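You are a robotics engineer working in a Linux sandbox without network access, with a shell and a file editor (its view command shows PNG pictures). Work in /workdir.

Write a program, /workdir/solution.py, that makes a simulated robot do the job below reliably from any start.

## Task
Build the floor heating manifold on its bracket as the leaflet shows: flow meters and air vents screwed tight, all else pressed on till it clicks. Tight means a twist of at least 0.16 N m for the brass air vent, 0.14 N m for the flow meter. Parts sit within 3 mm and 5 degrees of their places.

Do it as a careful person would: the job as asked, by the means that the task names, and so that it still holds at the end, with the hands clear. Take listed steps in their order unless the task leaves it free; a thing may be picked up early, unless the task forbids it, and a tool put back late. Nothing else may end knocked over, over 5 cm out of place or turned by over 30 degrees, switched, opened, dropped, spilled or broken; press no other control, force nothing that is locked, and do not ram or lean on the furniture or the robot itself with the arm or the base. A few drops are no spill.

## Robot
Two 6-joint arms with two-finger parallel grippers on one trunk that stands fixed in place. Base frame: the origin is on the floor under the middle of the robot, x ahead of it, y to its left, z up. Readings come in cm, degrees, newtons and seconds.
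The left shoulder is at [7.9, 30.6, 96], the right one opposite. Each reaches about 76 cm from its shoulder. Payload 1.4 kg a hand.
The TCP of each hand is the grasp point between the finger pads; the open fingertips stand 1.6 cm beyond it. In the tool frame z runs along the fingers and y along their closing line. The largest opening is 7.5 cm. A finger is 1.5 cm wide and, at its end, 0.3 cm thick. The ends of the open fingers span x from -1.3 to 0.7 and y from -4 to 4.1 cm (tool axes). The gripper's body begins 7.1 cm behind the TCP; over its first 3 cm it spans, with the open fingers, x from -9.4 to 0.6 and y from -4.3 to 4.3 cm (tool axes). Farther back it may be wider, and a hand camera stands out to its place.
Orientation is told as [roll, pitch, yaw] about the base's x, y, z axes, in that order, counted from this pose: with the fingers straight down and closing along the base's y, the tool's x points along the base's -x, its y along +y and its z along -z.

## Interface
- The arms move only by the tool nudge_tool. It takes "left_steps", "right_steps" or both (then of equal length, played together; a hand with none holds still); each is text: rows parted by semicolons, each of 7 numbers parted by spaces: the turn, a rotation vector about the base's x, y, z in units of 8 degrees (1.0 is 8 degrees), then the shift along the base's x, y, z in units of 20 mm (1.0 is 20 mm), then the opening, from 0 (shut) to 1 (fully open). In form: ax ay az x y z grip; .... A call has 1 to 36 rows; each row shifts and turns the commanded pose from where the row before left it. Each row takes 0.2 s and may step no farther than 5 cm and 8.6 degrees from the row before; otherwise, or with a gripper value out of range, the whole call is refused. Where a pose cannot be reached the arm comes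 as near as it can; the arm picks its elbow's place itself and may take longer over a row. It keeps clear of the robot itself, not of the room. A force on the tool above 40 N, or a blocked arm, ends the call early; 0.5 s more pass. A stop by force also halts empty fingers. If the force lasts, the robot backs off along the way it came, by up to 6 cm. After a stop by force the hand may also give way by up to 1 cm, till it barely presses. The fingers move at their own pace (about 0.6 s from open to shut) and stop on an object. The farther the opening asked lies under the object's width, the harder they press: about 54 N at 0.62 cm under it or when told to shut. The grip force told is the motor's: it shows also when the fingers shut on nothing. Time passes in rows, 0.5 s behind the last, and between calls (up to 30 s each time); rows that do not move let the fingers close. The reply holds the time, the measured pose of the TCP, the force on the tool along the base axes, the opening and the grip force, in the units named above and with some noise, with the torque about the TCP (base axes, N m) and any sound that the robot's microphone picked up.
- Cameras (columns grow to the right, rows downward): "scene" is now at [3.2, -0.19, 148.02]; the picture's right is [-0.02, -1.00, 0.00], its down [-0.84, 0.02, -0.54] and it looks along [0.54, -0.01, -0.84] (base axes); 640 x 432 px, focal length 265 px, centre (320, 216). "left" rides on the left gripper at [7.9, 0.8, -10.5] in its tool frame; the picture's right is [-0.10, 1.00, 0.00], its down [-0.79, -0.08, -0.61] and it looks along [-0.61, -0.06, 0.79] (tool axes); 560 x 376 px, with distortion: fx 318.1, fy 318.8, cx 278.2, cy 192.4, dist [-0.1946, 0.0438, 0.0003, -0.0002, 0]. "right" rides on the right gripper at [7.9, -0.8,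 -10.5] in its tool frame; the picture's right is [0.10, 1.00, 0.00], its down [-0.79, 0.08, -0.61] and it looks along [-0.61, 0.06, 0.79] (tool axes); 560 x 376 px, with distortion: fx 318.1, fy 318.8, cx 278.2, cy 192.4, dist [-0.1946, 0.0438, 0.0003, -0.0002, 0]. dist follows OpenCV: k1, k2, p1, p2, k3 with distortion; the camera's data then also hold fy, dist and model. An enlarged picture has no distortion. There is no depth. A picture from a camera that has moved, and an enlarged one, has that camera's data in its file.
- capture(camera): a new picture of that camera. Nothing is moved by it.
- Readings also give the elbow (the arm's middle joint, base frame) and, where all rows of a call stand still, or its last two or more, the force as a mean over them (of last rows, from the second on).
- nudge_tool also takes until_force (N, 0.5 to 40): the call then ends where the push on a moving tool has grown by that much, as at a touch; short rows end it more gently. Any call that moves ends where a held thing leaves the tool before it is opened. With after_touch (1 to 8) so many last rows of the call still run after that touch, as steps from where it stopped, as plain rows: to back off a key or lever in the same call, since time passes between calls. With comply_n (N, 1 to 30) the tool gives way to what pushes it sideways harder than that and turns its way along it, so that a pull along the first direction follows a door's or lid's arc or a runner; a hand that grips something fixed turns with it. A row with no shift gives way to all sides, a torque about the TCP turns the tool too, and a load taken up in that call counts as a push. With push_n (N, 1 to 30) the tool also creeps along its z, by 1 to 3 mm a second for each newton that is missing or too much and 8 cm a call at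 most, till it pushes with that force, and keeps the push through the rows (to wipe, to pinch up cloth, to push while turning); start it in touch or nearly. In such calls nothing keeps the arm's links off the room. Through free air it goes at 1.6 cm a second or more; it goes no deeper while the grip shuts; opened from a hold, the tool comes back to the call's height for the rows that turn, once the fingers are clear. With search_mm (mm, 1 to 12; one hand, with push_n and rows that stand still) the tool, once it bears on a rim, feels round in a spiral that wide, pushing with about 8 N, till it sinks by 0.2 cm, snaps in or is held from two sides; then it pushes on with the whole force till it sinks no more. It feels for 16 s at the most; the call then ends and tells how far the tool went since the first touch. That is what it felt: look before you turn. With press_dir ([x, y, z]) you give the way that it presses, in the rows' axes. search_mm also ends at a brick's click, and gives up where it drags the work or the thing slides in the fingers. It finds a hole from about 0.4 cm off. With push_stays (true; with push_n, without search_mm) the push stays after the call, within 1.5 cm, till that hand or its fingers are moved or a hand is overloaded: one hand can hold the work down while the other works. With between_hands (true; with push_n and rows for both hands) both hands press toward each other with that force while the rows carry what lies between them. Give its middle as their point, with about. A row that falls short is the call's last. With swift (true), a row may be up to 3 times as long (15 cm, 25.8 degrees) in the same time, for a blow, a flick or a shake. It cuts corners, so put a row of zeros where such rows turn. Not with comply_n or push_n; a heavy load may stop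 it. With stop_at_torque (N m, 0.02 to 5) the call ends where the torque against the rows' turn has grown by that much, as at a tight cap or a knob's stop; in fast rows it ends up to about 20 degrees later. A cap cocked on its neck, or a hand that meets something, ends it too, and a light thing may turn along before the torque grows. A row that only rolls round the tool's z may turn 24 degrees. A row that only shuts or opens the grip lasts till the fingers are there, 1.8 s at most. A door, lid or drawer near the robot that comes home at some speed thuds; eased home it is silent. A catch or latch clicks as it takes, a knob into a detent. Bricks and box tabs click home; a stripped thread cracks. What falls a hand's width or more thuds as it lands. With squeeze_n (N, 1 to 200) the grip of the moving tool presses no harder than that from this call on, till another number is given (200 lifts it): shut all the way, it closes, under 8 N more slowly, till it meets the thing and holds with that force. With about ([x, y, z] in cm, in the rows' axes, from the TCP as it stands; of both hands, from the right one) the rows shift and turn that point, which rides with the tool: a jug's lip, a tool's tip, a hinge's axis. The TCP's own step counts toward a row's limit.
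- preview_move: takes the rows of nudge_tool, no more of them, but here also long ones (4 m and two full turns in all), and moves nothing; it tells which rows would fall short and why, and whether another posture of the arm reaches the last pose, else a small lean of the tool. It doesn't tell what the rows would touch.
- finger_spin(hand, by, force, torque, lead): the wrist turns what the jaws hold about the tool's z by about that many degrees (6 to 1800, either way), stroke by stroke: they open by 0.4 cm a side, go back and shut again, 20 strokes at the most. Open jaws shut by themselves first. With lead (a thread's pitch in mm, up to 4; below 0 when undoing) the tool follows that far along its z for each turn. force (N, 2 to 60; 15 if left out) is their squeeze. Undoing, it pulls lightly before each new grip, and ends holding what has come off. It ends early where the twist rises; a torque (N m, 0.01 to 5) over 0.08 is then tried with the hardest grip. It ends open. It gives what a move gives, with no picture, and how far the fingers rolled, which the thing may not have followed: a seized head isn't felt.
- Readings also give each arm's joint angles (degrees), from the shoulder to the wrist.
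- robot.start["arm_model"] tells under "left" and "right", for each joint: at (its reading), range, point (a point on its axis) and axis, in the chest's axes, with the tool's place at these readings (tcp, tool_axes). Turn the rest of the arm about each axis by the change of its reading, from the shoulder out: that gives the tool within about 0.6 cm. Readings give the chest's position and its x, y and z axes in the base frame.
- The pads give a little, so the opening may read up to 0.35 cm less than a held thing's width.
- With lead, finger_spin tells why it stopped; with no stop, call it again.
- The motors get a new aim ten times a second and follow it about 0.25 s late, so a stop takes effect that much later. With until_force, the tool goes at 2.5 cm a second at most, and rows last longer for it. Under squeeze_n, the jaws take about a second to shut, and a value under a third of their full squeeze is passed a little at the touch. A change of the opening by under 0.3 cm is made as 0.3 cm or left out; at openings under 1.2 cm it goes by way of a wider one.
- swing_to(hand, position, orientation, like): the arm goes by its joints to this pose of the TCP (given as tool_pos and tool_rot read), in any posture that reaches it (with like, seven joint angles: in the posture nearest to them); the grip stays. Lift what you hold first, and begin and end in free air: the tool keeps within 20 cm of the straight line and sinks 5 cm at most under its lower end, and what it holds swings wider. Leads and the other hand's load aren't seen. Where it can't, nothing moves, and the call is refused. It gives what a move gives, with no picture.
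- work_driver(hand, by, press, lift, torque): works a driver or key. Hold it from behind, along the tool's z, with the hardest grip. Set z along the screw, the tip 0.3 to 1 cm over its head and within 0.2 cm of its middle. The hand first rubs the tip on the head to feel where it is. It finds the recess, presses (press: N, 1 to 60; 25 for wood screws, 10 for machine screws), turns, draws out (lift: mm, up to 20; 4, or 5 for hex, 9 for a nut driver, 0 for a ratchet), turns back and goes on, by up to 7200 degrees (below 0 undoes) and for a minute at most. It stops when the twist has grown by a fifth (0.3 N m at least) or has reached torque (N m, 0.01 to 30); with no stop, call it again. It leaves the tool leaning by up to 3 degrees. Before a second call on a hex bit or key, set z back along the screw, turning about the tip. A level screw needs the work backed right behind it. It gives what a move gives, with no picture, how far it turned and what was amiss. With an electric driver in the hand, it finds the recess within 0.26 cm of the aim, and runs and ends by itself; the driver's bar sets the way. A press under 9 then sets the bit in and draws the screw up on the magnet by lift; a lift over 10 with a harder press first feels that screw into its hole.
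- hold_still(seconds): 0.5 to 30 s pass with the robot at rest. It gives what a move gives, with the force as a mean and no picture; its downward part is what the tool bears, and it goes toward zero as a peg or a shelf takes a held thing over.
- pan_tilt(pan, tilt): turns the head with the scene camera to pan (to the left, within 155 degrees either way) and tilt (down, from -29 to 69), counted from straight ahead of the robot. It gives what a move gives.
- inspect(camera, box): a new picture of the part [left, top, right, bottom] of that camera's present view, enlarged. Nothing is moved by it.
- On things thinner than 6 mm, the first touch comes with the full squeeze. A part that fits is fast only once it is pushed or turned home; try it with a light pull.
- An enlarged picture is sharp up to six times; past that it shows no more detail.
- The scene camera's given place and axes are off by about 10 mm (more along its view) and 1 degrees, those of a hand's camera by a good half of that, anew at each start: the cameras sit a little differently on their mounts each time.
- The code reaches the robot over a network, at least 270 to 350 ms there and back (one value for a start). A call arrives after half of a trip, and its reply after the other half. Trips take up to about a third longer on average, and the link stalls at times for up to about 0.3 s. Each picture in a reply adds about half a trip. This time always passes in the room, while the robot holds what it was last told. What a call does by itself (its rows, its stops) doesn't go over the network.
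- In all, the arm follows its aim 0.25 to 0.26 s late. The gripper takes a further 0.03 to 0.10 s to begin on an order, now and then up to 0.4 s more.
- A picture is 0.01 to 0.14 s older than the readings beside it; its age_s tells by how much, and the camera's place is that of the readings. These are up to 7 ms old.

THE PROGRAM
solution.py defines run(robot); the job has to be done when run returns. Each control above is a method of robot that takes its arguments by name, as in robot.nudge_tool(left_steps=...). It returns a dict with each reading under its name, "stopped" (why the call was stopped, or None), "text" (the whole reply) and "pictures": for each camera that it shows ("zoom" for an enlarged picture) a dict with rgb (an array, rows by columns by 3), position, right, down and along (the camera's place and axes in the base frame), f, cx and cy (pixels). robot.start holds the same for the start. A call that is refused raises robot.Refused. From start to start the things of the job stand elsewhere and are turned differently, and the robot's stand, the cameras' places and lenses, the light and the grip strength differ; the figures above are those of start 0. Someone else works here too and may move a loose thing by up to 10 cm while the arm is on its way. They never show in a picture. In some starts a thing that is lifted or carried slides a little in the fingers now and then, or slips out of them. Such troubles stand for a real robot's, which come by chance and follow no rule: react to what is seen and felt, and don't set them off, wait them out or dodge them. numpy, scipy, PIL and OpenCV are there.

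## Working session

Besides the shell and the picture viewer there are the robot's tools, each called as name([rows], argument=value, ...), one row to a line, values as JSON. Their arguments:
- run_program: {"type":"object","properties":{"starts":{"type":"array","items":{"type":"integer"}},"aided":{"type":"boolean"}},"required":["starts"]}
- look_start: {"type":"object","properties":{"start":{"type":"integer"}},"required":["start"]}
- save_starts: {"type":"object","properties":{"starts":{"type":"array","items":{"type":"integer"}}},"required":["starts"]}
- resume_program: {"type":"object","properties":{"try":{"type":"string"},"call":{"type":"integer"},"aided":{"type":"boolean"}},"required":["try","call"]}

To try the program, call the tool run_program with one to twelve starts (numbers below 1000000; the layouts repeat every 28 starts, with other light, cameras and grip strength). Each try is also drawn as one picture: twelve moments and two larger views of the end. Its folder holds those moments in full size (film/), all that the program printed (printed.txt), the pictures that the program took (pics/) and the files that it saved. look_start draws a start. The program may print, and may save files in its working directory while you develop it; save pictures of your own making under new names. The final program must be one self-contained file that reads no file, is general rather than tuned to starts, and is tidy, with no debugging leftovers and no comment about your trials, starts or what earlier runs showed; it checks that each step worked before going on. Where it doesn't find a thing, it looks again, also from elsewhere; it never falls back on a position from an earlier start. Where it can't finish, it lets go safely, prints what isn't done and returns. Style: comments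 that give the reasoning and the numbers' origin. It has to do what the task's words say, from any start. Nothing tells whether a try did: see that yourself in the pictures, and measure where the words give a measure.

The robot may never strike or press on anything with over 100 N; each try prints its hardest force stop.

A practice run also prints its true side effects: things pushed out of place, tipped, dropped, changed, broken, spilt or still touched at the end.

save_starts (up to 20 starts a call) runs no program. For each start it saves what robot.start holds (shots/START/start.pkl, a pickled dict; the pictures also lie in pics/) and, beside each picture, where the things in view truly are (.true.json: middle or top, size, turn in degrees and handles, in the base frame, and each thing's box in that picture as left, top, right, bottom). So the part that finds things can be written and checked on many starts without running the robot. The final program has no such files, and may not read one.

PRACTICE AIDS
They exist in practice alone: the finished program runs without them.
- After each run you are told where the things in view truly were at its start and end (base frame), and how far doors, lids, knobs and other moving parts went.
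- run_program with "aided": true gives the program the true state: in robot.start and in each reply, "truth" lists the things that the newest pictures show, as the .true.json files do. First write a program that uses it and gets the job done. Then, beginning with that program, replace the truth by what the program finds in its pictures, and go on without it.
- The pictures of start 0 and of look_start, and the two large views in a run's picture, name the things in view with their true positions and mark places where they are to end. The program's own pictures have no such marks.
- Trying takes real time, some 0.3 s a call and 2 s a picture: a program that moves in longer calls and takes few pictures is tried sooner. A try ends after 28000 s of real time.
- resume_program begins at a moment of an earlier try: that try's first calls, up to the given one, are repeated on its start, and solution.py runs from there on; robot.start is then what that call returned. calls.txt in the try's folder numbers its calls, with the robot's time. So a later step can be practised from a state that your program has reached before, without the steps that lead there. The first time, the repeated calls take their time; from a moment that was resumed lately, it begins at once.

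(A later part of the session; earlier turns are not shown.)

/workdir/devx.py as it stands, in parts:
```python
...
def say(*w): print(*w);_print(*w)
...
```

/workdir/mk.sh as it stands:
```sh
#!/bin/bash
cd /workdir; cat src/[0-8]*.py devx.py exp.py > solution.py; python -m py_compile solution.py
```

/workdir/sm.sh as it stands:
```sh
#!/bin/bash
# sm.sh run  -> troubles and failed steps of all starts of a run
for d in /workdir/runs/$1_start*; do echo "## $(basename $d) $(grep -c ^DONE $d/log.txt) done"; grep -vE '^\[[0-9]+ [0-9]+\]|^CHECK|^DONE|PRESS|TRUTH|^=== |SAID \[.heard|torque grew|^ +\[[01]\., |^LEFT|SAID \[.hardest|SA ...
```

```bash
cd /workdir; for r in 038_start42 039_start42 040_start34; do echo "## $r"; cat runs/$r/log.txt 2>/dev/null | cut -c1-400 | head -20; cat runs/$r/printed.txt | cut -c1-600 | head -40; done; grep -h "SAID" runs/037_start*/log.txt | grep -v heard | grep -v "torque grew" | sed -E 's/^ +\[[0-9]+\] //' | cut -c1-260 | sort | uniq -c | sort -rn | head -40
```

```text
## 038_start42
time: 985.2
left_tool_pos: [30.26, 44.7, 100.19]
left_tool_rot: [-0.5, -6.9, 27.9]
left_force: [-1.2, 0.2, -0.5]
left_mean force: [0.21, -0.07, 0.13]
left_torque: [0.01, 0.01, 0.01]
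left_gripper_width: 3.89
left_finger_force: 0.0
left_joint angles: [-31.2, 5.9, 0.0, 92.6, 74.6, 89.1, -3.3]
left_elbow: [10.02, 32.5, 122.3]
right_tool_pos: [62.06, -6.68, 88.29]
right_tool_rot: [-1.8, -61.7, -25.1]
right_force: [0.5, 0.3, 0.3]
right_mean force: [0.31, 0.12, 0.06]
right_torque: [-0.01, -0.01, 0.0]
right_gripper_width: 3.92
right_finger_force: 0.0
right_joint angles: [32.9, 55.9, 0.0, 60.1, 21.3, 139.7, 38.6]
right_elbow: [26.01, -17.0, 110.81]
right joints allow a turn about the tool's z of: [80.0, -160.0]
time: 985.2
left_tool_pos: [30.26, 44.7, 100.19]
left_tool_rot: [-0.5, -6.9, 27.9]
left_force: [-1.2, 0.2, -0.5]
left_mean force: [0.21, -0.07, 0.13]
left_torque: [0.01, 0.01, 0.01]
left_gripper_width: 3.89
left_finger_force: 0.0
left_joint angles: [-31.2, 5.9, 0.0, 92.6, 74.6, 89.1, -3.3]
left_elbow: [10.02, 32.5, 122.3]
right_tool_pos: [62.06, -6.68, 88.29]
right_tool_rot: [-1.8, -61.7, -25.1]
right_force: [0.5, 0.3, 0.3]
right_mean force: [0.31, 0.12, 0.06]
right_torque: [-0.01, -0.01, 0.0]
right_gripper_width: 3.92
right_finger_force: 0.0
right_joint angles: [32.9, 55.9, 0.0, 60.1, 21.3, 139.7, 38.6]
right_elbow: [26.01, -17.0, 110.81]
right joints allow a turn about the tool's z of: [80.0, -160.0]
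chest position: [0.0, -0.01, 95.98]
chest axes: [[1.0, 0.0, 0.0], [0.0, 1.0, 0.0], [0.0, 0.0, 1.0]]
head pan, tilt: [-5.1, 55.0]
stops so far: 1, the hardest at 40 N
## 039_start42
time: 984.2
left_tool_pos: [30.26, 44.7, 100.19]
left_tool_rot: [-0.5, -6.9, 27.9]
left_force: [-1.2, 0.2, -0.5]
left_mean force: [0.18, -0.07, 0.12]
left_torque: [0.01, 0.01, 0.01]
left_gripper_width: 3.89
left_finger_force: 0.0
left_joint angles: [-31.2, 5.9, 0.0, 92.6, 74.6, 89.1, -3.3]
left_elbow: [10.02, 32.5, 122.3]
right_tool_pos: [62.06, -6.69, 88.29]
right_tool_rot: [-1.8, -61.7, -25.1]
right_force: [0.5, 0.3, 0.3]
right_mean force: [1.04, 0.28, -0.34]
right_torque: [-0.01, -0.01, 0.0]
right_gripper_width: 3.92
right_finger_force: 0.0
right_joint angles: [32.9, 55.9, 0.0, 60.1, 21.3, 139.7, 38.6]
right_elbow: [26.01, -17.0, 110.81]
right hand out of reach, approached as far as the arm can: row 1 (row 1: the arm can't take that pose from this posture; short by 0.0 cm and 3.0 degrees)
time: 984.2
left_tool_pos: [30.26, 44.7, 100.19]
left_tool_rot: [-0.5, -6.9, 27.9]
left_force: [-1.2, 0.2, -0.5]
left_mean force: [0.18, -0.07, 0.12]
left_torque: [0.01, 0.01, 0.01]
left_gripper_width: 3.89
left_finger_force: 0.0
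left_joint angles: [-31.2, 5.9, 0.0, 92.6, 74.6, 89.1, -3.3]
left_elbow: [10.02, 32.5, 122.3]
right_tool_pos: [62.06, -6.69, 88.29]
right_tool_rot: [-1.8, -61.7, -25.1]
right_force: [0.5, 0.3, 0.3]
right_mean force: [1.04, 0.28, -0.34]
right_torque: [-0.01, -0.01, 0.0]
right_gripper_width: 3.92
right_finger_force: 0.0
right_joint angles: [32.9, 55.9, 0.0, 60.1, 21.3, 139.7, 38.6]
right_elbow: [26.01, -17.0, 110.81]
right hand out of reach, approached as far as the arm can: row 1 (row 1: the arm can't take that pose from this posture; short by 0.0 cm and 3.0 degrees)
right joints allow a turn about the tool's z of: [80.0, -160.0]
chest position: [0.0, -0.01, 95.98]
chest axes: [[1.0, 0.0, 0.0], [0.0, 1.0, 0.0], [0.0, 0.0, 1.0]]
head pan, tilt: [-5.1, 55.0]
stops so far: 1, the hardest at 40 N
## 040_start34
time: 1833.9
left_tool_pos: [29.81, 43.79, 99.95]
left_tool_rot: [-0.6, -11.1, 29.7]
left_force: [-0.4, -0.5, -0.3]
left_torque: [0.0, 0.01, 0.01]
left_gripper_width: 5.39
left_finger_force: 0.1
left_joint angles: [-30.4, 0.1, 0.0, 99.1, 69.7, 89.2, -0.7]
left_elbow: [7.8, 31.02, 122.41]
right_tool_pos: [31.21, -16.71, 79.13]
right_tool_rot: [1.8, -30.3, 2.9]
right_force: [0.5, 0.8, -0.9]
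right_torque: [-0.01, 0.02, 0.01]
right_gripper_width: 7.46
right_finger_force: 0.0
right_joint angles: [31.3, 7.1, 0.0, 148.9, -4.1, 102.2, 24.8]
right_elbow: [10.5, -27.3, 122.2]
right hand out of reach, approached as far as the arm can: row 1 (row 1: the arm would meet the robot's body; short by 1.7 cm and 1.0 degrees)
right joints allow a turn about the tool's z of: [90.0, -150.0]
stops so far: 4, the hardest at 53 N
time: 1833.9
left_tool_pos: [29.81, 43.79, 99.95]
left_tool_rot: [-0.6, -11.1, 29.7]
left_force: [-0.4, -0.5, -0.3]
left_torque: [0.0, 0.01, 0.01]
left_gripper_width: 5.39
left_finger_force: 0.1
left_joint angles: [-30.4, 0.1, 0.0, 99.1, 69.7, 89.2, -0.7]
left_elbow: [7.8, 31.02, 122.41]
right_tool_pos: [31.21, -16.71, 79.13]
right_tool_rot: [1.8, -30.3, 2.9]
right_force: [0.5, 0.8, -0.9]
right_torque: [-0.01, 0.02, 0.01]
right_gripper_width: 7.46
right_finger_force: 0.0
right_joint angles: [31.3, 7.1, 0.0, 148.9, -4.1, 102.2, 24.8]
right_elbow: [10.5, -27.3, 122.2]
right hand out of reach, approached as far as the arm can: row 1 (row 1: the arm would meet the robot's body; short by 1.7 cm and 1.0 degrees)
right joints allow a turn about the tool's z of: [90.0, -150.0]
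stops so far: 4, the hardest at 53 N
    322 SAID ['hardest press of base, trunk or arm so far: 47 N']
      4 SAID ['hardest press of base, trunk or arm so far: 46 N']
      3 SAID ['hardest press of base, trunk or arm so far: 45 N']
      2 SAID ['stopped in row 5 (right hand): the force on the tool passed its limit at 43 N (the readings are from after the stop); the commanded pose is now the measured one']
      2 SAID ['hardest press of base, trunk or arm so far: 47 N', 'stopped in row 4 (right hand): the force on the tool passed its limit at 50 N (the readings are from after the stop); the commanded pose is now the measured one']
      2 SAID ['hardest press of base, trunk or arm so far: 47 N', 'stopped in row 17 (right hand): the force on the tool passed its limit at 48 N (the readings are from after the stop); the commanded pose is now the measured one']
      1 SAID ['the right forearm leant on something, up to 8 N', 'hardest press of base, trunk or arm so far: 46 N']
      1 SAID ['the right forearm leant on something, up to 47 N', 'hardest press of base, trunk or arm so far: 47 N', 'stopped in row 7 (right hand): the arm was blocked (forearm on something outside); the commanded pose is now the measured one']
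      1 SAID ['the right forearm leant on something, up to 46 N', 'hardest press of base, trunk or arm so far: 46 N', 'stopped in row 5 (right hand): the arm was blocked (forearm on something outside); the commanded pose is now the measured one']
      1 SAID ['the right forearm leant on something, up to 45 N', 'hardest press of base, trunk or arm so far: 47 N', 'stopped in row 5 (right hand): the arm was blocked (forearm on something outside); the commanded pose is now the measured one']
      1 SAID ['the right forearm leant on something, up to 45 N', 'hardest press of base, trunk or arm so far: 45 N', 'stopped in row 8 (right hand): the arm was blocked (forearm on something outside); the commanded pose is now the measured one']
      1 SAID ['the right forearm leant on something, up to 45 N', 'hardest press of base, trunk or arm so far: 45 N', 'stopped in row 6 (right hand): the arm was blocked (forearm on something outside); the commanded pose is now the measured one']
      1 SAID ['the right forearm leant on something, up to 38 N', 'hardest press of base, trunk or arm so far: 46 N', 'stopped in row 5 (right hand): the arm was blocked (forearm on something outside); the commanded pose is now the measured one']
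      1 SAID ['the right forearm leant on something, up to 35 N', 'hardest press of base, trunk or arm so far: 35 N']
      1 SAID ['the right forearm leant on something, up to 34 N', 'hardest press of base, trunk or arm so far: 47 N']
      1 SAID ['the right forearm leant on something, up to 27 N', 'hardest press of base, trunk or arm so far: 45 N']
      1 SAID ['the right forearm leant on something, up to 26 N', 'hardest press of base, trunk or arm so far: 47 N']
      1 SAID ['the right forearm leant on something, up to 24 N', 'hardest press of base, trunk or arm so far: 46 N']
      1 SAID ['the right forearm leant on something, up to 19 N', 'hardest press of base, trunk or arm so far: 46 N']
      1 SAID ['the right forearm leant on something, up to 17 N', 'hardest press of base, trunk or arm so far: 45 N']
      1 SAID ['the right forearm leant on something, up to 16 N', 'hardest press of base, trunk or arm so far: 46 N']
      1 SAID ['the right forearm leant on something, up to 15 N', 'hardest press of base, trunk or arm so far: 45 N']
      1 SAID ['the right forearm leant on something, up to 14 N', 'hardest press of base, trunk or arm so far: 47 N']
      1 SAID ['the right forearm leant on something, up to 14 N', 'hardest press of base, trunk or arm so far: 45 N']
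      1 SAID ['the right forearm leant on something, up to 13 N', 'hardest press of base, trunk or arm so far: 47 N']
      1 SAID ['the right forearm leant on something, up to 10 N']
      1 SAID ['the left forearm leant on something, up to 6 N']
      1 SAID ['the left forearm leant on something, up to 19 N', 'stopped in row 8 (left hand): the arm was blocked (hand on something outside); the commanded pose is now the measured one']
      1 SAID ['the left forearm leant on something, up to 10 N']
      1 SAID ['stopped in row 8 (left hand): the force on the tool passed its limit at 41 N (the readings are from after the stop); the commanded pose is now the measured one']
      1 SAID ['stopped in row 8 (left hand): the force on the tool passed its limit at 40 N (the readings are from after the stop); the commanded pose is now the measured one']
      1 SAID ['stopped in row 6 (right hand): the force on the tool passed its limit at 46 N (the readings are from after the stop); the commanded pose is now the measured one']
      1 SAID ['stopped in row 6 (right hand): the force on the tool passed its limit at 45 N (the readings are from after the stop); the commanded pose is now the measured one']
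      1 SAID ['stopped in row 4 (right hand): the force on the tool passed its limit at 50 N (the readings are from after the stop); the commanded pose is now the measured one']
      1 SAID ['stopped in row 4 (right hand): the force on the tool passed its limit at 45 N (the readings are from after the stop); the commanded pose is now the measured one']
      1 SAID ['stopped in row 4 (right hand): the force on the tool passed its limit at 43 N (the readings are from after the stop); the commanded pose is now the measured one']
      1 SAID ['stopped in row 4 (right hand): the force on the tool passed its limit at 42 N (the readings are from after the stop); the commanded pose is now the measured one']
      1 SAID ['stopped in row 4 (left hand): the held thing left the tool; the commanded pose is now the measured one']
      1 SAID ['stopped in row 4 (left hand): the force on the tool passed its limit at 42 N (the readings are from after the stop); the commanded pose is now the measured one']
      1 SAID ['stopped in row 3 (right hand): the arm was blocked; the commanded pose is now the measured one']
```

```bash
cd /workdir; ./sm.sh 037 200
```

```text
## 037_start28 14 done
EMULATED DROP red bar from [44.15 28.34 90.05] tumble 0
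red bar, rear rail: the red bar has left the fingers
      2 red bar, rear rail: left arm fell short of a row
FAILED 1 red bar 221 s [62.4, -5.6] t5 z80.8
EMULATED DROP flow meter from [ 68.34 -35.14  86.3 ] tumble 15
flow meter, left socket: the flow meter has left the fingers
EMULATED DROP air vent from [ 62.69 -39.02  88.82] tumble 0
air vent, red bar: the air vent has left the fingers
air vent, blue bar: the air vent is not where it was
EMULATED DROP valve head from [ 45.12 -21.41  86.53] tumble 15
valve head, left boss: the valve head has left the fingers
EMULATED DROP valve head from [ 48.27 -34.23  89.49] tumble 0
valve head, middle boss: the valve head has left the fingers
valve head, right boss: no valve head is in sight
      2 valve head, right boss: no hand can bring the valve head to its place
FAILED 12 valve head 122 s [52.3, -6.6] t5 z82.0
      3 valve head, right boss: no hand can bring the valve head to its place
FAILED 12 valve head 182 s [52.3, -6.6] t5 z82.0
valve head, right boss: the valve head is not where it was
      2 valve head, right boss: no hand can bring the valve head to its place
FAILED 12 valve head 164 s [52.3, -6.6] t5 z82.0
red thermometer, red bar: the red thermometer is not where it was
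## 037_start29 14 done
EMULATED DROP flow meter from [ 65.68 -31.72  89.02] tumble 15
flow meter, left socket: the flow meter has left the fingers
      3 flow meter, right socket: no hand can bring the flow meter to its place
FAILED 4 flow meter 101 s [62.5, -6.5] t0 z85.8
EMULATED DROP air vent from [ 60.   -38.12  85.08] tumble 15
air vent, blue bar: the air vent has left the fingers
EMULATED DROP collar from [ 43.74 -10.08  87.79] tumble 30
collar, middle meter: the collar has left the fingers
EMULATED DROP valve head from [ 43.9 -33.4  88.1] tumble 0
valve head, middle boss: the valve head has left the fingers
red thermometer, red bar: the red thermometer does not click
      2 red thermometer, red bar: no hand can bring the red thermometer to its place
FAILED 13 red thermometer 158 s 
EMULATED DROP blue thermometer from [ 54.37 -42.96  84.15] tumble 0
blue thermometer, blue bar: the blue thermometer has left the fingers
      3 red thermometer, red bar: no red thermometer is in sight
FAILED 13 red thermometer 85 s 
      3 red thermometer, red bar: no red thermometer is in sight
FAILED 13 red thermometer 107 s 
## 037_start31 13 done
EMULATED DROP red bar from [52.12 25.91 87.2 ] tumble 0
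red bar, rear rail: the red bar has left the fingers
EMULATED DROP air vent from [ 55.21 -28.23  89.42] tumble 30
air vent, red bar: the air vent has left the fingers
EMULATED DROP air vent from [ 57.81 -42.67  85.55] tumble 30
air vent, blue bar: the air vent has left the fingers
      2 air vent, blue bar: the thread of the air vent does not catch
FAILED 6 air vent 367 s [47.3, -18.4] t178 z82.8
      2 air vent, blue bar: the thread of the air vent does not catch
air vent, blue bar: the air vent is not where it was
FAILED 6 air vent 210 s [52.3, -19.1] t90 z75.0
   [846] SAID ['stopped in row 6 (right hand): the force on the tool passed its limit at 46 N (the readings are from after the stop)']
air vent, blue bar: right arm stopped in row 6 (right hand): the force on the tool passed its limit at 46 N (the readings are from after the stop)
air vent, blue bar: no hand can bring the air vent to its place
air vent, blue bar: the air vent is not where it was
FAILED 6 air vent 96 s [52.3, -19.1] t90 z75.0
EMULATED DROP collar from [39.97  2.83 93.81] tumble 0
collar, left meter: the collar has left the fingers
EMULATED DROP collar from [39.7  -5.53 92.09] tumble 30
collar, middle meter: the collar has left the fingers
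EMULATED DROP valve head from [ 39.54 -25.95  87.46] tumble 0
valve head, middle boss: the valve head has left the fingers
      3 valve head, right boss: no hand can bring the valve head to its place
FAILED 12 valve head 199 s [47.5, -6.5] t0 z82.1
      2 valve head, right boss: no hand can bring the valve head to its place
valve head, right boss: no valve head is in sight
FAILED 12 valve head 351 s [47.5, -6.5] t0 z82.1
      2 valve head, right boss: no valve head is in sight
valve head, right boss: no hand can bring the valve head to its place
FAILED 12 valve head 446 s [47.5, -6.5] t0 z82.1
## 037_start34 11 done
EMULATED DROP blue bar from [55.65 25.41 87.2 ] tumble 15
blue bar, front rail: the blue bar has left the fingers
EMULATED DROP air vent from [ 62.3  -22.32  85.08] tumble 15
air vent, blue bar: the air vent has left the fingers
   [532] SAID ['stopped in row 13 (right hand): the force on the tool passed its limit at 47 N (the readings are from after the stop)']
air vent, blue bar: right arm stopped in row 13 (right hand): the force on the tool passed its limit at 47 N (the readings are from after the stop)
   [543] SAID ['stopped in row 12 (right hand): the force on the tool passed its limit at 49 N (the readings are from after the stop)']
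air vent, blue bar: right arm stopped in row 12 (right hand): the force on the tool passed its limit at 49 N (the readings are from after the stop)
FAILED 6 air vent 120 s [62.5, -13.3] t0 z85.8
   [554] SAID ['stopped in row 12 (right hand): the force on the tool passed its limit at 53 N (the readings are from after the stop)']
air vent, blue bar: right arm stopped in row 12 (right hand): the force on the tool passed its limit at 53 N (the readings are from after the stop)
      2 air vent, blue bar: no hand can bring the air vent to its place
FAILED 6 air vent 87 s [62.5, -13.3] t0 z85.8
air vent, blue bar: no hand can bring the air vent to its place
   [586] SAID ['stopped in row 13 (right hand): the force on the tool passed its limit at 46 N (the readings are from after the stop)']
air vent, blue bar: right arm stopped in row 13 (right hand): the force on the tool passed its limit at 46 N (the readings are from after the stop)
air vent, blue bar: no hand can bring the air vent to its place
FAILED 6 air vent 86 s [62.5, -13.3] t0 z85.8
EMULATED DROP collar from [40.59  5.22 87.67] tumble 15
collar, left meter: the collar has left the fingers
EMULATED DROP valve head from [ 46.01 -26.59  85.97] tumble 30
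valve head, right boss: the valve head has left the fingers
      2 valve head, right boss: right arm fell short of a row
FAILED 12 valve head 55 s [52.5, -1.5] t1 z82.1
      3 valve head, right boss: right arm fell short of a row
FAILED 12 valve head 9 s [52.5, -1.5] t1 z82.1
      3 valve head, right boss: right arm fell short of a row
FAILED 12 valve head 9 s [52.5, -1.5] t1 z82.1
      3 red thermometer, red bar: right arm fell short of a row
FAILED 13 red thermometer 9 s [56.3, -23.4] t0 z74.2
      3 blue thermometer, blue bar: right arm fell short of a row
FAILED 14 blue thermometer 9 s [55.5, -35.4] t0 z74.2
      3 red thermometer, red bar: right arm fell short of a row
FAILED 13 red thermometer 9 s [56.3, -23.4] t0 z74.2
      3 blue thermometer, blue bar: right arm fell short of a row
FAILED 14 blue thermometer 9 s [55.5, -35.4] t0 z74.2
      3 red thermometer, red bar: right arm fell short of a row
FAILED 13 red thermometer 9 s [56.3, -23.4] t0 z74.2
      3 blue thermometer, blue bar: right arm fell short of a row
FAILED 14 blue thermometer 9 s [55.5, -35.4] t0 z74.2
## 037_start36 14 done
EMULATED DROP blue bar from [50.83 24.34 88.12] tumble 15
blue bar, front rail: the blue bar has left the fingers
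EMULATED DROP flow meter from [ 65.22 -28.21  89.34] tumble 30
flow meter, middle socket: the flow meter has left the fingers
EMULATED DROP air vent from [ 61.22 -36.81  89.5 ] tumble -30
air vent, red bar: the air vent has left the fingers
   [632] SAID ['the right forearm leant on something, up to 10 N']
   [634] SAID ['the right forearm leant on something, up to 35 N', 'hardest press of base, trunk or arm so far: 35 N']
   [636] SAID ['the right forearm leant on something, up to 45 N', 'hardest press of base, trunk or arm so far: 45 N', 'stopped in row 8 (right hand): the arm was blocked (forearm on something outside
air vent, blue bar: right arm stopped in row 8 (right hand): the arm was blocked (forearm on something outside)
   [637] SAID ['the right forearm leant on something, up to 15 N', 'hardest press of base, trunk or arm so far: 45 N']
   [644] SAID ['the right forearm leant on something, up to 17 N', 'hardest press of base, trunk or arm so far: 45 N']
   [646] SAID ['the right forearm leant on something, up to 45 N', 'hardest press of base, trunk or arm so far: 45 N', 'stopped in row 6 (right hand): the arm was blocked (forearm on something outside
air vent, blue bar: right arm stopped in row 6 (right hand): the arm was blocked (forearm on something outside)
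   [647] SAID ['the right forearm leant on something, up to 14 N', 'hardest press of base, trunk or arm so far: 45 N']
   [655] SAID ['the right forearm leant on something, up to 27 N', 'hardest press of base, trunk or arm so far: 45 N']
   [657] SAID ['the right forearm leant on something, up to 46 N', 'hardest press of base, trunk or arm so far: 46 N', 'stopped in row 5 (right hand): the arm was blocked (forearm on something outside
air vent, blue bar: right arm stopped in row 5 (right hand): the arm was blocked (forearm on something outside)
   [658] SAID ['the right forearm leant on something, up to 24 N', 'hardest press of base, trunk or arm so far: 46 N']
FAILED 6 air vent 97 s [62.5, -13.3] t0 z85.8
   [666] SAID ['the right forearm leant on something, up to 19 N', 'hardest press of base, trunk or arm so far: 46 N']
   [668] SAID ['the right forearm leant on something, up to 38 N', 'hardest press of base, trunk or arm so far: 46 N', 'stopped in row 5 (right hand): the arm was blocked (forearm on something outside
air vent, blue bar: right arm stopped in row 5 (right hand): the arm was blocked (forearm on something outside)
   [669] SAID ['the right forearm leant on something, up to 8 N', 'hardest press of base, trunk or arm so far: 46 N']
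   [677] SAID ['the right forearm leant on something, up to 16 N', 'hardest press of base, trunk or arm so far: 46 N']
   [679] SAID ['the right forearm leant on something, up to 47 N', 'hardest press of base, trunk or arm so far: 47 N', 'stopped in row 7 (right hand): the arm was blocked (forearm on something outside
air vent, blue bar: right arm stopped in row 7 (right hand): the arm was blocked (forearm on something outside)
   [680] SAID ['the right forearm leant on something, up to 14 N', 'hardest press of base, trunk or arm so far: 47 N']
   [687] SAID ['the right forearm leant on something, up to 26 N', 'hardest press of base, trunk or arm so far: 47 N']
   [689] SAID ['the right forearm leant on something, up to 34 N', 'hardest press of base, trunk or arm so far: 47 N']
   [691] SAID ['the right forearm leant on something, up to 45 N', 'hardest press of base, trunk or arm so far: 47 N', 'stopped in row 5 (right hand): the arm was blocked (forearm on something outside
air vent, blue bar: right arm stopped in row 5 (right hand): the arm was blocked (forearm on something outside)
   [692] SAID ['the right forearm leant on something, up to 13 N', 'hardest press of base, trunk or arm so far: 47 N']
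FAILED 6 air vent 111 s [62.5, -13.3] t0 z85.8
EMULATED DROP valve head from [ 45.24 -28.12  86.97] tumble 30
valve head, middle boss: the valve head has left the fingers
valve head, right boss: right arm stopped in row 4 (right hand): the force on the tool passed its limit at 51 N (the readings are from after the stop)
valve head, right boss: right arm stopped in row 3 (right hand): the force on the tool passed its limit at 46 N (the readings are from after the stop)
valve head, right boss: right arm stopped in row 4 (right hand): the force on the tool passed its limit at 50 N (the readings are from after the stop)
FAILED 12 valve head 100 s [52.5, -1.5] t0 z82.2
valve head, right boss: right arm stopped in row 4 (right hand): the force on the tool passed its limit at 55 N (the readings are from after the stop)
valve head, right boss: right arm stopped in row 4 (right hand): the force on the tool passed its limit at 49 N (the readings are from after the stop)
valve head, right boss: right arm stopped in row 4 (right hand): the force on the tool passed its limit at 57 N (the readings are from after the stop)
FAILED 12 valve head 95 s [52.5, -1.5] t0 z82.2
      2 valve head, right boss: right arm stopped in row 17 (right hand): the force on the tool passed its limit at 48 N (the readings are from after the stop)
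valve head, right boss: right arm stopped in row 4 (right hand): the force on the tool passed its limit at 50 N (the readings are from after the stop)
FAILED 12 valve head 84 s [52.5, -1.5] t0 z82.2
## 037_start39 13 done
EMULATED DROP blue bar from [48.84 17.49 90.33] tumble 15
blue bar, front rail: the blue bar has left the fingers
red bar, rear rail: left arm stopped in row 4 (left hand): the held thing left the tool
EMULATED DROP flow meter from [ 56.23 -33.87  86.12] tumble 0
flow meter, left socket: the flow meter has left the fingers
flow meter, right socket: right arm stopped in row 26 (right hand): the held thing left the tool
collar, middle meter: right arm stopped in row 17 (right hand): the held thing left the tool
      3 collar, right meter: no collar is in sight
FAILED 9 collar 72 s [57.5, -6.5] t0 z87.0
      3 collar, right meter: no collar is in sight
FAILED 9 collar 103 s [57.5, -6.5] t0 z87.0
      3 collar, right meter: no collar is in sight
FAILED 9 collar 101 s [57.5, -6.5] t0 z87.0
EMULATED DROP red thermometer from [ 44.17 -24.81  93.24] tumble 30
red thermometer, red bar: the red thermometer has left the fingers
   [1037] SAID ['stopped in row 6 (right hand): the force on the tool passed its limit at 45 N (the readings are from after the stop)']
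red thermometer, red bar: right arm stopped in row 6 (right hand): the force on the tool passed its limit at 45 N (the readings are from after the stop)
   [1051] SAID ['stopped in row 4 (right hand): the force on the tool passed its limit at 50 N (the readings are from after the stop)']
red thermometer, red bar: right arm stopped in row 4 (right hand): the force on the tool passed its limit at 50 N (the readings are from after the stop)
FAILED 13 red thermometer 150 s [37.8, -24.4] t90 z73.2
   [1100] SAID ['stopped in row 4 (right hand): the force on the tool passed its limit at 43 N (the readings are from after the stop)']
red thermometer, red bar: right arm stopped in row 4 (right hand): the force on the tool passed its limit at 43 N (the readings are from after the stop)
   [1113] SAID ['stopped in row 13 (right hand): the force on the tool passed its limit at 48 N (the readings are from after the stop)']
red thermometer, red bar: right arm stopped in row 13 (right hand): the force on the tool passed its limit at 48 N (the readings are from after the stop)
   [1129] SAID ['stopped in row 5 (right hand): the force on the tool passed its limit at 43 N (the readings are from after the stop)']
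red thermometer, red bar: right arm stopped in row 5 (right hand): the force on the tool passed its limit at 43 N (the readings are from after the stop)
FAILED 13 red thermometer 87 s [37.8, -24.4] t90 z73.2
red thermometer, red bar: right arm fell short of a row
   [1153] SAID ['stopped in row 4 (right hand): the force on the tool passed its limit at 42 N (the readings are from after the stop)']
red thermometer, red bar: right arm stopped in row 4 (right hand): the force on the tool passed its limit at 42 N (the readings are from after the stop)
   [1169] SAID ['stopped in row 4 (right hand): the force on the tool passed its limit at 45 N (the readings are from after the stop)']
red thermometer, red bar: right arm stopped in row 4 (right hand): the force on the tool passed its limit at 45 N (the readings are from after the stop)
FAILED 13 red thermometer 93 s [37.8, -24.4] t90 z73.2
## 037_start41 14 done
EMULATED DROP blue bar from [55.15 18.06 90.31] tumble -15
blue bar, front rail: the blue bar has left the fingers
EMULATED DROP air vent from [ 58.28 -38.06  86.02] tumble 0
air vent, red bar: the air vent has left the fingers
EMULATED DROP collar from [43.65 -6.74 93.84] tumble 0
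collar, left meter: the collar has left the fingers
   [689] SAID ['stopped in row 5 (right hand): the force on the tool passed its limit at 43 N (the readings are from after the stop)']
collar, left meter: right arm stopped in row 5 (right hand): the force on the tool passed its limit at 43 N (the readings are from after the stop)
      3 collar, right meter: no collar is in sight
FAILED 9 collar 82 s [62.5, -6.5] t0 z87.0
      3 collar, right meter: no collar is in sight
FAILED 9 collar 96 s [62.5, -6.5] t0 z87.0
      3 collar, right meter: no collar is in sight
FAILED 9 collar 113 s [62.5, -6.5] t0 z87.0
EMULATED DROP valve head from [ 45.12 -26.31  84.42] tumble 15
valve head, middle boss: the valve head has left the fingers
EMULATED DROP blue thermometer from [ 53.34 -37.83  89.02] tumble 30
blue thermometer, blue bar: the blue thermometer has left the fingers
## 037_start42 14 done
EMULATED DROP blue bar from [49.06 17.6  90.11] tumble 15
blue bar, front rail: the blue bar has left the fingers
EMULATED DROP red bar from [48.19 27.15 90.16] tumble 15
red bar, rear rail: the red bar has left the fingers
   [274] SAID ['stopped in row 10 (right hand): the force on the tool passed its limit at 40 N (the readings are from after the stop)']
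flow meter, middle socket: right arm stopped in row 10 (right hand): the force on the tool passed its limit at 40 N (the readings are from after the stop)
flow meter, right socket: right arm fell short of a row
air vent, red bar: right arm fell short of a row
      2 air vent, blue bar: right arm fell short of a row
red thermometer, red bar: the red thermometer does not click
      2 red thermometer, red bar: no red thermometer is in sight
FAILED 13 red thermometer 230 s [68.2, 8.8] t90 z73.8
      3 red thermometer, red bar: no red thermometer is in sight
FAILED 13 red thermometer 61 s [68.2, 8.8] t90 z73.8
      3 red thermometer, red bar: no red thermometer is in sight
FAILED 13 red thermometer 84 s [68.2, 8.8] t90 z73.8
## 037_start44 15 done
EMULATED DROP red bar from [54.13 36.99 89.9 ] tumble 0
red bar, rear rail: the red bar has left the fingers
EMULATED DROP air vent from [ 55.03 -18.81  85.25] tumble 30
air vent, blue bar: the air vent has left the fingers
EMULATED DROP collar from [43.59  7.73 90.22] tumble 30
collar, left meter: the collar has left the fingers
EMULATED DROP collar from [39.89 -8.28 87.46] tumble 15
collar, middle meter: the collar has left the fingers
EMULATED DROP collar from [45.28  1.73 84.15] tumble 0
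collar, right meter: the collar has left the fingers
## 037_start45 15 done
EMULATED DROP red bar from [55.83 31.41 90.12] tumble 15
red bar, rear rail: the red bar has left the fingers
   [81] SAID ['stopped in row 8 (left hand): the force on the tool passed its limit at 41 N (the readings are from after the stop)']
red bar, rear rail: left arm stopped in row 8 (left hand): the force on the tool passed its limit at 41 N (the readings are from after the stop)
   [99] SAID ['stopped in row 4 (left hand): the force on the tool passed its limit at 42 N (the readings are from after the stop)']
red bar, rear rail: left arm stopped in row 4 (left hand): the force on the tool passed its limit at 42 N (the readings are from after the stop)
FAILED 1 red bar 123 s [54.5, 26.8] t90 z76.4
   [109] SAID ['the left forearm leant on something, up to 19 N', 'stopped in row 8 (left hand): the arm was blocked (hand on something outside)']
red bar, rear rail: left arm stopped in row 8 (left hand): the arm was blocked (hand on something outside)
   [110] SAID ['the left forearm leant on something, up to 10 N']
   [111] SAID ['the left forearm leant on something, up to 6 N']
   [255] SAID ['stopped in row 8 (left hand): the force on the tool passed its limit at 40 N (the readings are from after the stop)']
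flow meter, left socket: left arm stopped in row 8 (left hand): the force on the tool passed its limit at 40 N (the readings are from after the stop)
   [354] SAID ['stopped in row 3 (right hand): the arm was blocked']
flow meter, middle socket: right arm stopped in row 3 (right hand): the arm was blocked
   [355] SAID ['stopped in row 1 (right hand): the arm was blocked']
flow meter, right socket: right arm fell short of a row
EMULATED DROP valve head from [ 44.07 -21.59  85.03] tumble 15
valve head, left boss: the valve head has left the fingers
EMULATED DROP blue thermometer from [ 57.63 -34.01  86.97] tumble 30
blue thermometer, blue bar: the blue thermometer has left the fingers
```

```bash
cd /workdir; ls runs/039_start42 runs/037_start42 | head -40; tail -3 runs/039_start42/calls.txt | cut -c1-300; head -3 runs/039_start42/calls.txt | cut -c1-300; wc -l runs/039_start42/calls.txt runs/038_start42/calls.txt runs/040_start34/calls.txt; cat exp.py; grep -n -B12 -A3 "fell short" runs/037_start42/log.txt | cut -c1-150 | head -90
```

```text
runs/037_start42:
blob_0f8ad2964605.npy
blob_1b8830d33a82.npy
blob_22390266993b.npy
blob_23d9629b5381.npy
blob_4192e460eb9c.npy
blob_501f603c2449.npy
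blob_a9ebbe6955f0.npy
blob_abee7c1a5287.npy
blob_d408fc52b3f8.npy
blob_d7cd1dfebd56.npy
blob_dbf8f7e5d104.npy
blob_ef422371df7b.npy
calls.txt
ck_0.pkl
ck_1.pkl
ck_10.pkl
ck_11.pkl
ck_12.pkl
ck_13.pkl
ck_14.pkl
ck_2.pkl
ck_3.pkl
ck_4.pkl
ck_5.pkl
ck_6.pkl
ck_7.pkl
ck_8.pkl
ck_9.pkl
ck_prep.pkl
film
film.png
log.txt
looks.pkl
pics
printed.txt
solution.py

runs/039_start42:
calls.txt
458 977.8 s nudge_tool
459 982.1 s nudge_tool
460 984.2 s nudge_tool
1 3.7 s nudge_tool
2 6.2 s nudge_tool
3 7.5 s pan_tilt
  460 runs/039_start42/calls.txt
  461 runs/038_start42/calls.txt
  819 runs/040_start34/calls.txt
 1740 total
def go(robot): say('\n'.join(l for l in robot.start['text'].split('\n') if not l.startswith(('chest','head'))))
288-[437 932]   gauge [-0.13 -0.14  0.49 -0.06  0.64 -0.08] by joints [-0.24 -0.11  0.28] [-2.21 -1.75  6.82]
289-[441 940]   held 0.66 0.74 SLID [-0.07 -0.01  0.1   0.52  1.79 -0.71]
290-[441 940]   hand 0.75 709 [ 0.06 -0.06 -0.26  0.15  0.63  0.17]
291-[441 940]   gauge [0.19 0.09 0.44 0.05 0.5  0.85] by joints [0.17 0.17 0.71] [  2.92  -2.67 -10.93]
292-[445 949]   stroke right 1.0 60 75.0 -30.0
293-[447 954]   hand 0.76 1146 [-0.    0.11 -0.03  0.03  0.01  0.14]
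294-[449 957]   hand 0.73 1318 [ 0.12 -0.14  0.1   0.22 -0.28  0.1 ]
295-[451 960]   hand 0.76 1107 [-0.08  0.04  0.01 -0.01 -0.18 -0.01]
296-[453 965]   width 2.52
297-[454 969]   turned 102.14 False 0.09 2.49
298-[458 978]   width 2.49
299-[459 982]   turned 101.97 False 0.07 2.52
300:flow meter, right socket: right arm fell short of a row
301-   TRUTH flow meter [([62.5, -7.0, 89.4], 0), ([62.5, -1.5, 89.0], 0), ([62.5, 4.0, 89.0], 0)] KNOWN [(array([61.3 , -8.17, 89.53]), 0)] missing [
302-[467 994]   stroke right 1.0 60 75.0 -30.0
303-[469 1003]   hand 0.76 1151 [ 0.08 -0.11  0.06  0.04 -0.05 -0.03]
--
361-[576 1236]   width 3.22
362-[577 1240]   turned 103.57 False 0.07 3.22
363-[581 1248]   width 3.22
364-[582 1252]   turned 103.56 False 0.09 3.22
365-[586 1260]   width 3.22
366-[587 1264]   turned 104.03 False 0.09 3.22
367-[591 1272]   width 3.22
368-[592 1277]   turned 103.79 False 0.11 3.19
369-[596 1285]   width 3.22
370-[597 1290]   turned 103.45 False 0.08 3.22
371-[601 1298]   width 3.25
372-[602 1303]   turned 103.19 False 0.09 3.22
373:air vent, red bar: right arm fell short of a row
374-   TRUTH air vent [([60.6, -28.5, 78.3], 0), ([62.5, -13.3, 88.8], 0)] KNOWN [(array([ 61.32, -14.47,  89.23]), 0)] missing []
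375-[610 1314]   stroke right 2.1 60 75.0 -30.0
376-[612 1323]   hand 0.78 957 [ 0.08 -0.13  0.06  0.01 -0.07 -0.17]
--
430-[705 1532]   width 3.22
431-[706 1537]   turned 119.16 False 0.03 3.19
432-[710 1546]   width 3.22
433-[711 1551]   turned 118.87 False 0.04 3.22
434-[715 1560]   width 3.22
435-   [716] SAID ['stopped in row 9 (right hand): the torque grew by the amount asked; the commanded pose is now the measured one']
436-[716 1563]   turned 49.55 True -0.25 3.22
437-[721 1572]   width 3.19
438-   [722] SAID ['stopped in row 2 (right hand): the torque grew by the amount asked; the commanded pose is now the measured one']
439-[722 1573]   turned 2.55 True -0.3 3.19
440-[726 1578]   width 3.19
441-[727 1581]   turned 33.1 False 0.49 3.22
442:air vent, blue bar: right arm fell short of a row
443-   TRUTH air vent [([52.4, -13.3, 84.7], 0), ([62.5, -13.3, 88.7], 0)] KNOWN [(array([ 51.32, -14.51,  85.23]), 0)] missing []
444-[735 1592]   stroke right 2.1 45 67.5 -52.5
445-[737 1601]   hand 0.77 1400 [-0.01 -0.03  0.01  0.04  0.1   0.07]
446-[739 1604]   hand 0.75 1247 [-0.09  0.19  0.02 -0.07  0.12  0.13]
447-[741 1608]   hand 0.75 1158 [ 0.04  0.02  0.02 -0.04 -0.05  0.05]
448-[743 1612]   width 3.22
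449-   [744] SAID ['stopped in row 3 (right hand): the torque grew by the amount asked; the commanded pose is now the measured one']
450-[744 1613]   turned 4.54 True -0.31 3.22
451-[749 1620]   width 3.19
452-   [750] SAID ['stopped in row 3 (right hand): the torque grew by the amount asked; the commanded pose is now the measured one']
453-[750 1622]   turned 10.66 True -0.22 3.22
454-[755 1629]   width 3.22
455-[756 1631]   turned 33.06 False 0.55 3.22
456:air vent, blue bar: right arm fell short of a row
457-   TRUTH air vent [([52.4, -13.3, 84.7], 0), ([62.5, -13.3, 88.7], 0)] KNOWN [(array([ 51.32, -14.51,  85.23]), 0)] missing []
458-[764 1642]   stroke right 2.1 45 67.5 -52.5
459-[766 1651]   hand 0.78 1403 [-0.   -0.04  0.04  0.06  0.06  0.04]
```

```bash
cd /workdir; cat > exp.py <<'E'
def go(robot):
    def pv(row,n=1):
        r=robot.preview_move(right_steps=';'.join([' '.join('%g'%v for v in row)]*n))
        say(row,n,[l for l in r['text'].split('\n') if l and not l.startswith(('left_','right_','chest','head','time'))])
    pv([0,0,0,0,0,0,.5]);pv([0,0,0,0,0,0,0]);pv([0,0,0,0,0,0,.5],5)
    for k in range(6):
        for s in (1,-1):
            row=[0]*6+[0];row[k]=s*.5;pv(row)
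    for g,n in((0,3),(.52,1),(.52,1),(.52,3)):
        r=robot.nudge_tool(right_steps=';'.join(['0 0 0 0 0 0 %g'%g]*n))
        say([l for l in r['text'].split('\n') if l.startswith('right')])
E
./mk.sh
```

```text
(no output)
```

resume_program(try="037_start42", call=459, aided=true)

```text
start 42: the program ran to its end; ended at 993 s after 19 calls; force stops 1, the hardest at 40 N; side effects: none; picture: runs/041_start42/film.png
truly, at the start (base frame, cm): red flow bar middle [48.9, 29.2, 78.3], turned 10.0 degrees; blue return bar middle [50.3, 21.3, 78.3], turned 10.0 degrees; flow meter middle [66.5, -29.6, 78.6], turned -101.0 degrees; flow meter middle [65.3, -35.5, 78.6], turned -101.0 degrees; flow meter middle [64.2, -41.4, 78.6], turned -101.0 degrees; red locking collar middle [44.0, 11.6, 74.9], turned -78.0 degrees; red locking collar middle [41.3, 1.5, 74.9], turned -125.0 degrees; red locking collar middle [45.1, -15.2, 74.9], turned -106.0 degrees; brass air vent middle [60.6, -28.5, 78.3], turned -101.0 degrees; brass air vent middle [58.3, -40.2, 78.3], turned -101.0 degrees; white valve head middle [43.7, -21.0, 76.7], turned -91.0 degrees; white valve head middle [40.6, -27.2, 76.7], turned -106.0 degrees; white valve head middle [42.7, -40.5, 76.7], turned -102.0 degrees; red thermometer middle [54.2, -27.2, 75.8], turned -101.0 degrees; blue thermometer middle [51.9, -39.0, 75.8], turned -101.0 degrees; drilled parts block middle [59.2, -34.3, 75.1], turned -101.0 degrees
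truly, at the end (base frame, cm): red flow bar middle [62.5, -0.7, 84.3], turned -90.0 degrees; blue return bar middle [52.5, -0.7, 80.3], turned -90.0 degrees; flow meter middle [62.5, -7.0, 89.4], turned 19.0 degrees; flow meter middle [62.5, -1.5, 89.0], turned -96.0 degrees; flow meter middle [62.5, 4.0, 89.0], turned -101.0 degrees; red locking collar middle [44.0, 11.6, 74.9], turned -78.0 degrees; red locking collar middle [41.3, 1.5, 74.9], turned -125.0 degrees; red locking collar middle [45.1, -15.2, 74.9], turned -106.0 degrees; brass air vent middle [60.6, -28.5, 78.3], turned -101.0 degrees; brass air vent middle [58.3, -40.2, 78.3], turned -101.0 degrees; white valve head middle [43.7, -21.0, 76.7], turned -91.0 degrees; white valve head middle [40.6, -27.2, 76.7], turned -106.0 degrees; white valve head middle [42.7, -40.5, 76.7], turned -102.0 degrees; red thermometer middle [54.2, -27.2, 75.8], turned -101.0 degrees; blue thermometer middle [51.9, -39.0, 75.8], turned -101.0 degrees; wiring chart middle [84.0, -24.0, 87.2], turned 90.0 degrees
0, 0.5] 5 ['every row is in reach']
[0.5, 0, 0, 0, 0, 0, 0] 1 ['every row is in reach']
[-0.5, 0, 0, 0, 0, 0, 0] 1 ['every row is in reach']
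[0, 0.5, 0, 0, 0, 0, 0] 1 ['every row is in reach']
[0, -0.5, 0, 0, 0, 0, 0] 1 ['every row is in reach']
[0, 0, 0.5, 0, 0, 0, 0] 1 ['every row is in reach']
[0, 0, -0.5, 0, 0, 0, 0] 1 ['every row is in reach']
[0, 0, 0, 0.5, 0, 0, 0] 1 ['every row is in reach']
[0, 0, 0, -0.5, 0, 0, 0] 1 ['every row is in reach']
[0, 0, 0, 0, 0.5, 0, 0] 1 ['every row is in reach']
[0, 0, 0, 0, -0.5, 0, 0] 1 ['every row is in reach']
[0, 0, 0, 0, 0, 0.5, 0] 1 ['every row is in reach']
[0, 0, 0, 0, 0, -0.5, 0] 1 ['every row is in reach']
['right_tool_pos: [62.01, -6.58, 88.37]', 'right_tool_rot: [-1.1, -61.8, -26.2]', 'right_force: [5.1, -1.8, -4.0]', 'right_mean force: [5.14, -1.75, -4.23]', 'right_torque: [-0.46, 0.25, 0.1]', 'right_gripper_width: 2.52', 'right_finger_force: 25.3', 'right_joint angles: [33.1, 55.9, 0.0, 59.9, 21.5, 140.1, 39.2]', 'right_elbow: [26.01, -17.0, 110.81]', "right joints allow a turn about the tool's z of: [70.0, -160.0]"]
['right_tool_pos: [62.06, -6.66, 88.26]', 'right_tool_rot: [-1.4, -61.7, -25.7]', 'right_force: [-0.1, 0.5, 1.0]', 'right_mean force: [0.68, 0.22, -0.4]', 'right_torque: [0.03, 0.0, 0.02]', 'right_gripper_width: 3.92', 'right_finger_force: 0.1', 'right_joint angles: [33.0, 56.0, 0.0, 60.0, 21.4, 139.9, 39.0]', 'right_elbow: [26.01, -17.0, 110.81]', "right hand out of reach, approached as far as the arm can: row 1 (row 1: the arm can't take that pose from this posture; short by 0.0 cm and 3.0 degrees)", "right joints allow a turn about the tool's z of: [80.0, -160.0]"]
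['right_tool_pos: [62.05, -6.66, 88.26]', 'right_tool_rot: [-1.4, -61.7, -25.7]', 'right_force: [-0.2, 0.3, 0.2]', 'right_mean force: [0.16, 0.08, 0.28]', 'right_torque: [0.0, 0.02, -0.02]', 'right_gripper_width: 3.92', 'right_finger_force: 0.0', 'right_joint angles: [33.0, 56.0, 0.0, 60.0, 21.4, 139.9, 39.0]', 'right_elbow: [26.01, -17.0, 110.81]', "right joints allow a turn about the tool's z of: [80.0, -160.0]"]
['right_tool_pos: [62.05, -6.66, 88.26]', 'right_tool_rot: [-1.4, -61.7, -25.7]', 'right_force: [0.2, 0.8, 1.0]', 'right_mean force: [0.15, 0.1, 0.01]', 'right_torque: [0.01, 0.0, -0.01]', 'right_gripper_width: 3.92', 'right_finger_force: 0.1', 'right_joint angles: [33.0, 56.0, 0.0, 60.0, 21.4, 139.9, 39.0]', 'right_elbow: [26.01, -17.0, 110.81]', "right joints allow a turn about the tool's z of: [80.0, -160.0]"]
```

```bash
cd /workdir; grep -n -B7 -A1 "fell short" runs/037_start28/log.txt runs/037_start39/log.txt runs/037_start45/log.txt | cut -d: -f2- | cut -c1-170 | sed -E 's/runs\/037_start//; s/\/log.txt//'
```

```text
28-92-[104 250]   off [ 0.13 -0.29  0.08 -3.71 -2.66 -0.16]
28-93-[107 254]   held 0.35 0.73 SLID [ 0.38  0.    0.29  0.3  -1.73  0.18]
28-94-[107 254]   hand 0.73 376 [ 0.05  0.04 -0.01 -0.17 -0.03  0.01]
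28-95-[107 254]   off [ 0.16 -0.18 -0.39 -1.57 -1.29 -0.63]
28-96-[109 257]   held 0.73 0.73  [-0.    0.    0.01  0.02  0.04  0.01]
28-97-[109 257]   hand 0.69 415 [ 0.02  0.08 -0.04  0.04  0.05 -0.08]
28-98-[109 257]   off [-0.05 -0.09 -0.01 -0.44  0.35  0.2 ]
99:red bar, rear rail: left arm fell short of a row
28-100-[116 271] occupant red bar 0.13 [ 0.05  0.02 -0.61  1.02 -4.51  0.68]
--
28-118-[142 323]   gauge [-0.07 -0.04  1.7  -0.27 -0.14 -0.17] by joints [-0.1   0.16  1.42] [-0.6   0.63 -4.57]
28-119-[144 332]   held 0.46 0.73 SLID [ 0.01 -0.05 -0.07 -0.08 -5.75  0.15]
28-120-[144 332]   hand 0.76 758 [-0.07 -0.14 -0.01  0.08 -0.25  0.06]
28-121-[144 332]   gauge [-0.    0.1   0.89 -2.31 -4.34  0.17] by joints [-0.02  0.26  0.88] [ 6.25 -4.25 -6.8 ]
28-122-[147 339]   push 0 [ 0.09 -0.15  0.75] [-0.4  2.1  0.4] 
 snap']
 snap
125:red bar, rear rail: left arm fell short of a row
28-126-FAILED 1 red bar 221 s [62.4, -5.6] t5 z80.8
--
39-842-CHECKPOINT 13 1130
39-843-=== STEP 13 red thermometer red bar
39-844-[1131 2500] occupant red thermometer 0.05 [-0.12  0.01  0.87 -1.54  8.34  0.  ]
39-845-[1134 2500] candidate red thermometer 0.71 [ 35.61 -24.85  76.44] 89.05
39-846-[1136 2510]   hand 0.77 460 [-0.02 -0.12  0.02  0.05  0.2  -0.01]
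39-847-[1136 2510] examined red thermometer 0.48 0.67 [ 36.26 -24.91  75.78] 88.73 [(np.float64(0.48), 89), (np.float64(0.21), 123), (np.float64(0.3
39-848-[1136 2510] candidate collar 0.3 [ 36.55 -24.84  76.48] 94.63
849:red thermometer, red bar: right arm fell short of a row
39-850-[1139 2518] occupant red thermometer 0.02 [ 0.18 -0.06  1.07  1.65  0.59  0.  ]
--
45-303-[485 1073]   hand 0.71 1434 [-0.02  0.09  0.13  0.18  0.    0.14]
45-304-[487 1076]   hand 0.42 1287 [ 0.23  0.27  0.23  0.78 -0.49 -0.45]
45-305-[490 1083]   width 2.48
45-306-[491 1087]   turned 90.57 False 0.08 2.54
45-307-[495 1095]   width 2.54
 the torque grew by the amount asked; the commanded pose is now the measured one']
45-309-[496 1097]   turned 12.5 True -0.09 2.54
310:flow meter, right socket: right arm fell short of a row
45-311-   TRUTH flow meter [([62.5, -1.5, 89.0], 0), ([62.5, -7.0, 89.4], 0), ([62.5, 4.0, 89.0], 0)] KNOWN [(array([64.6 , -6.24, 89.53]), 0)] miss
```

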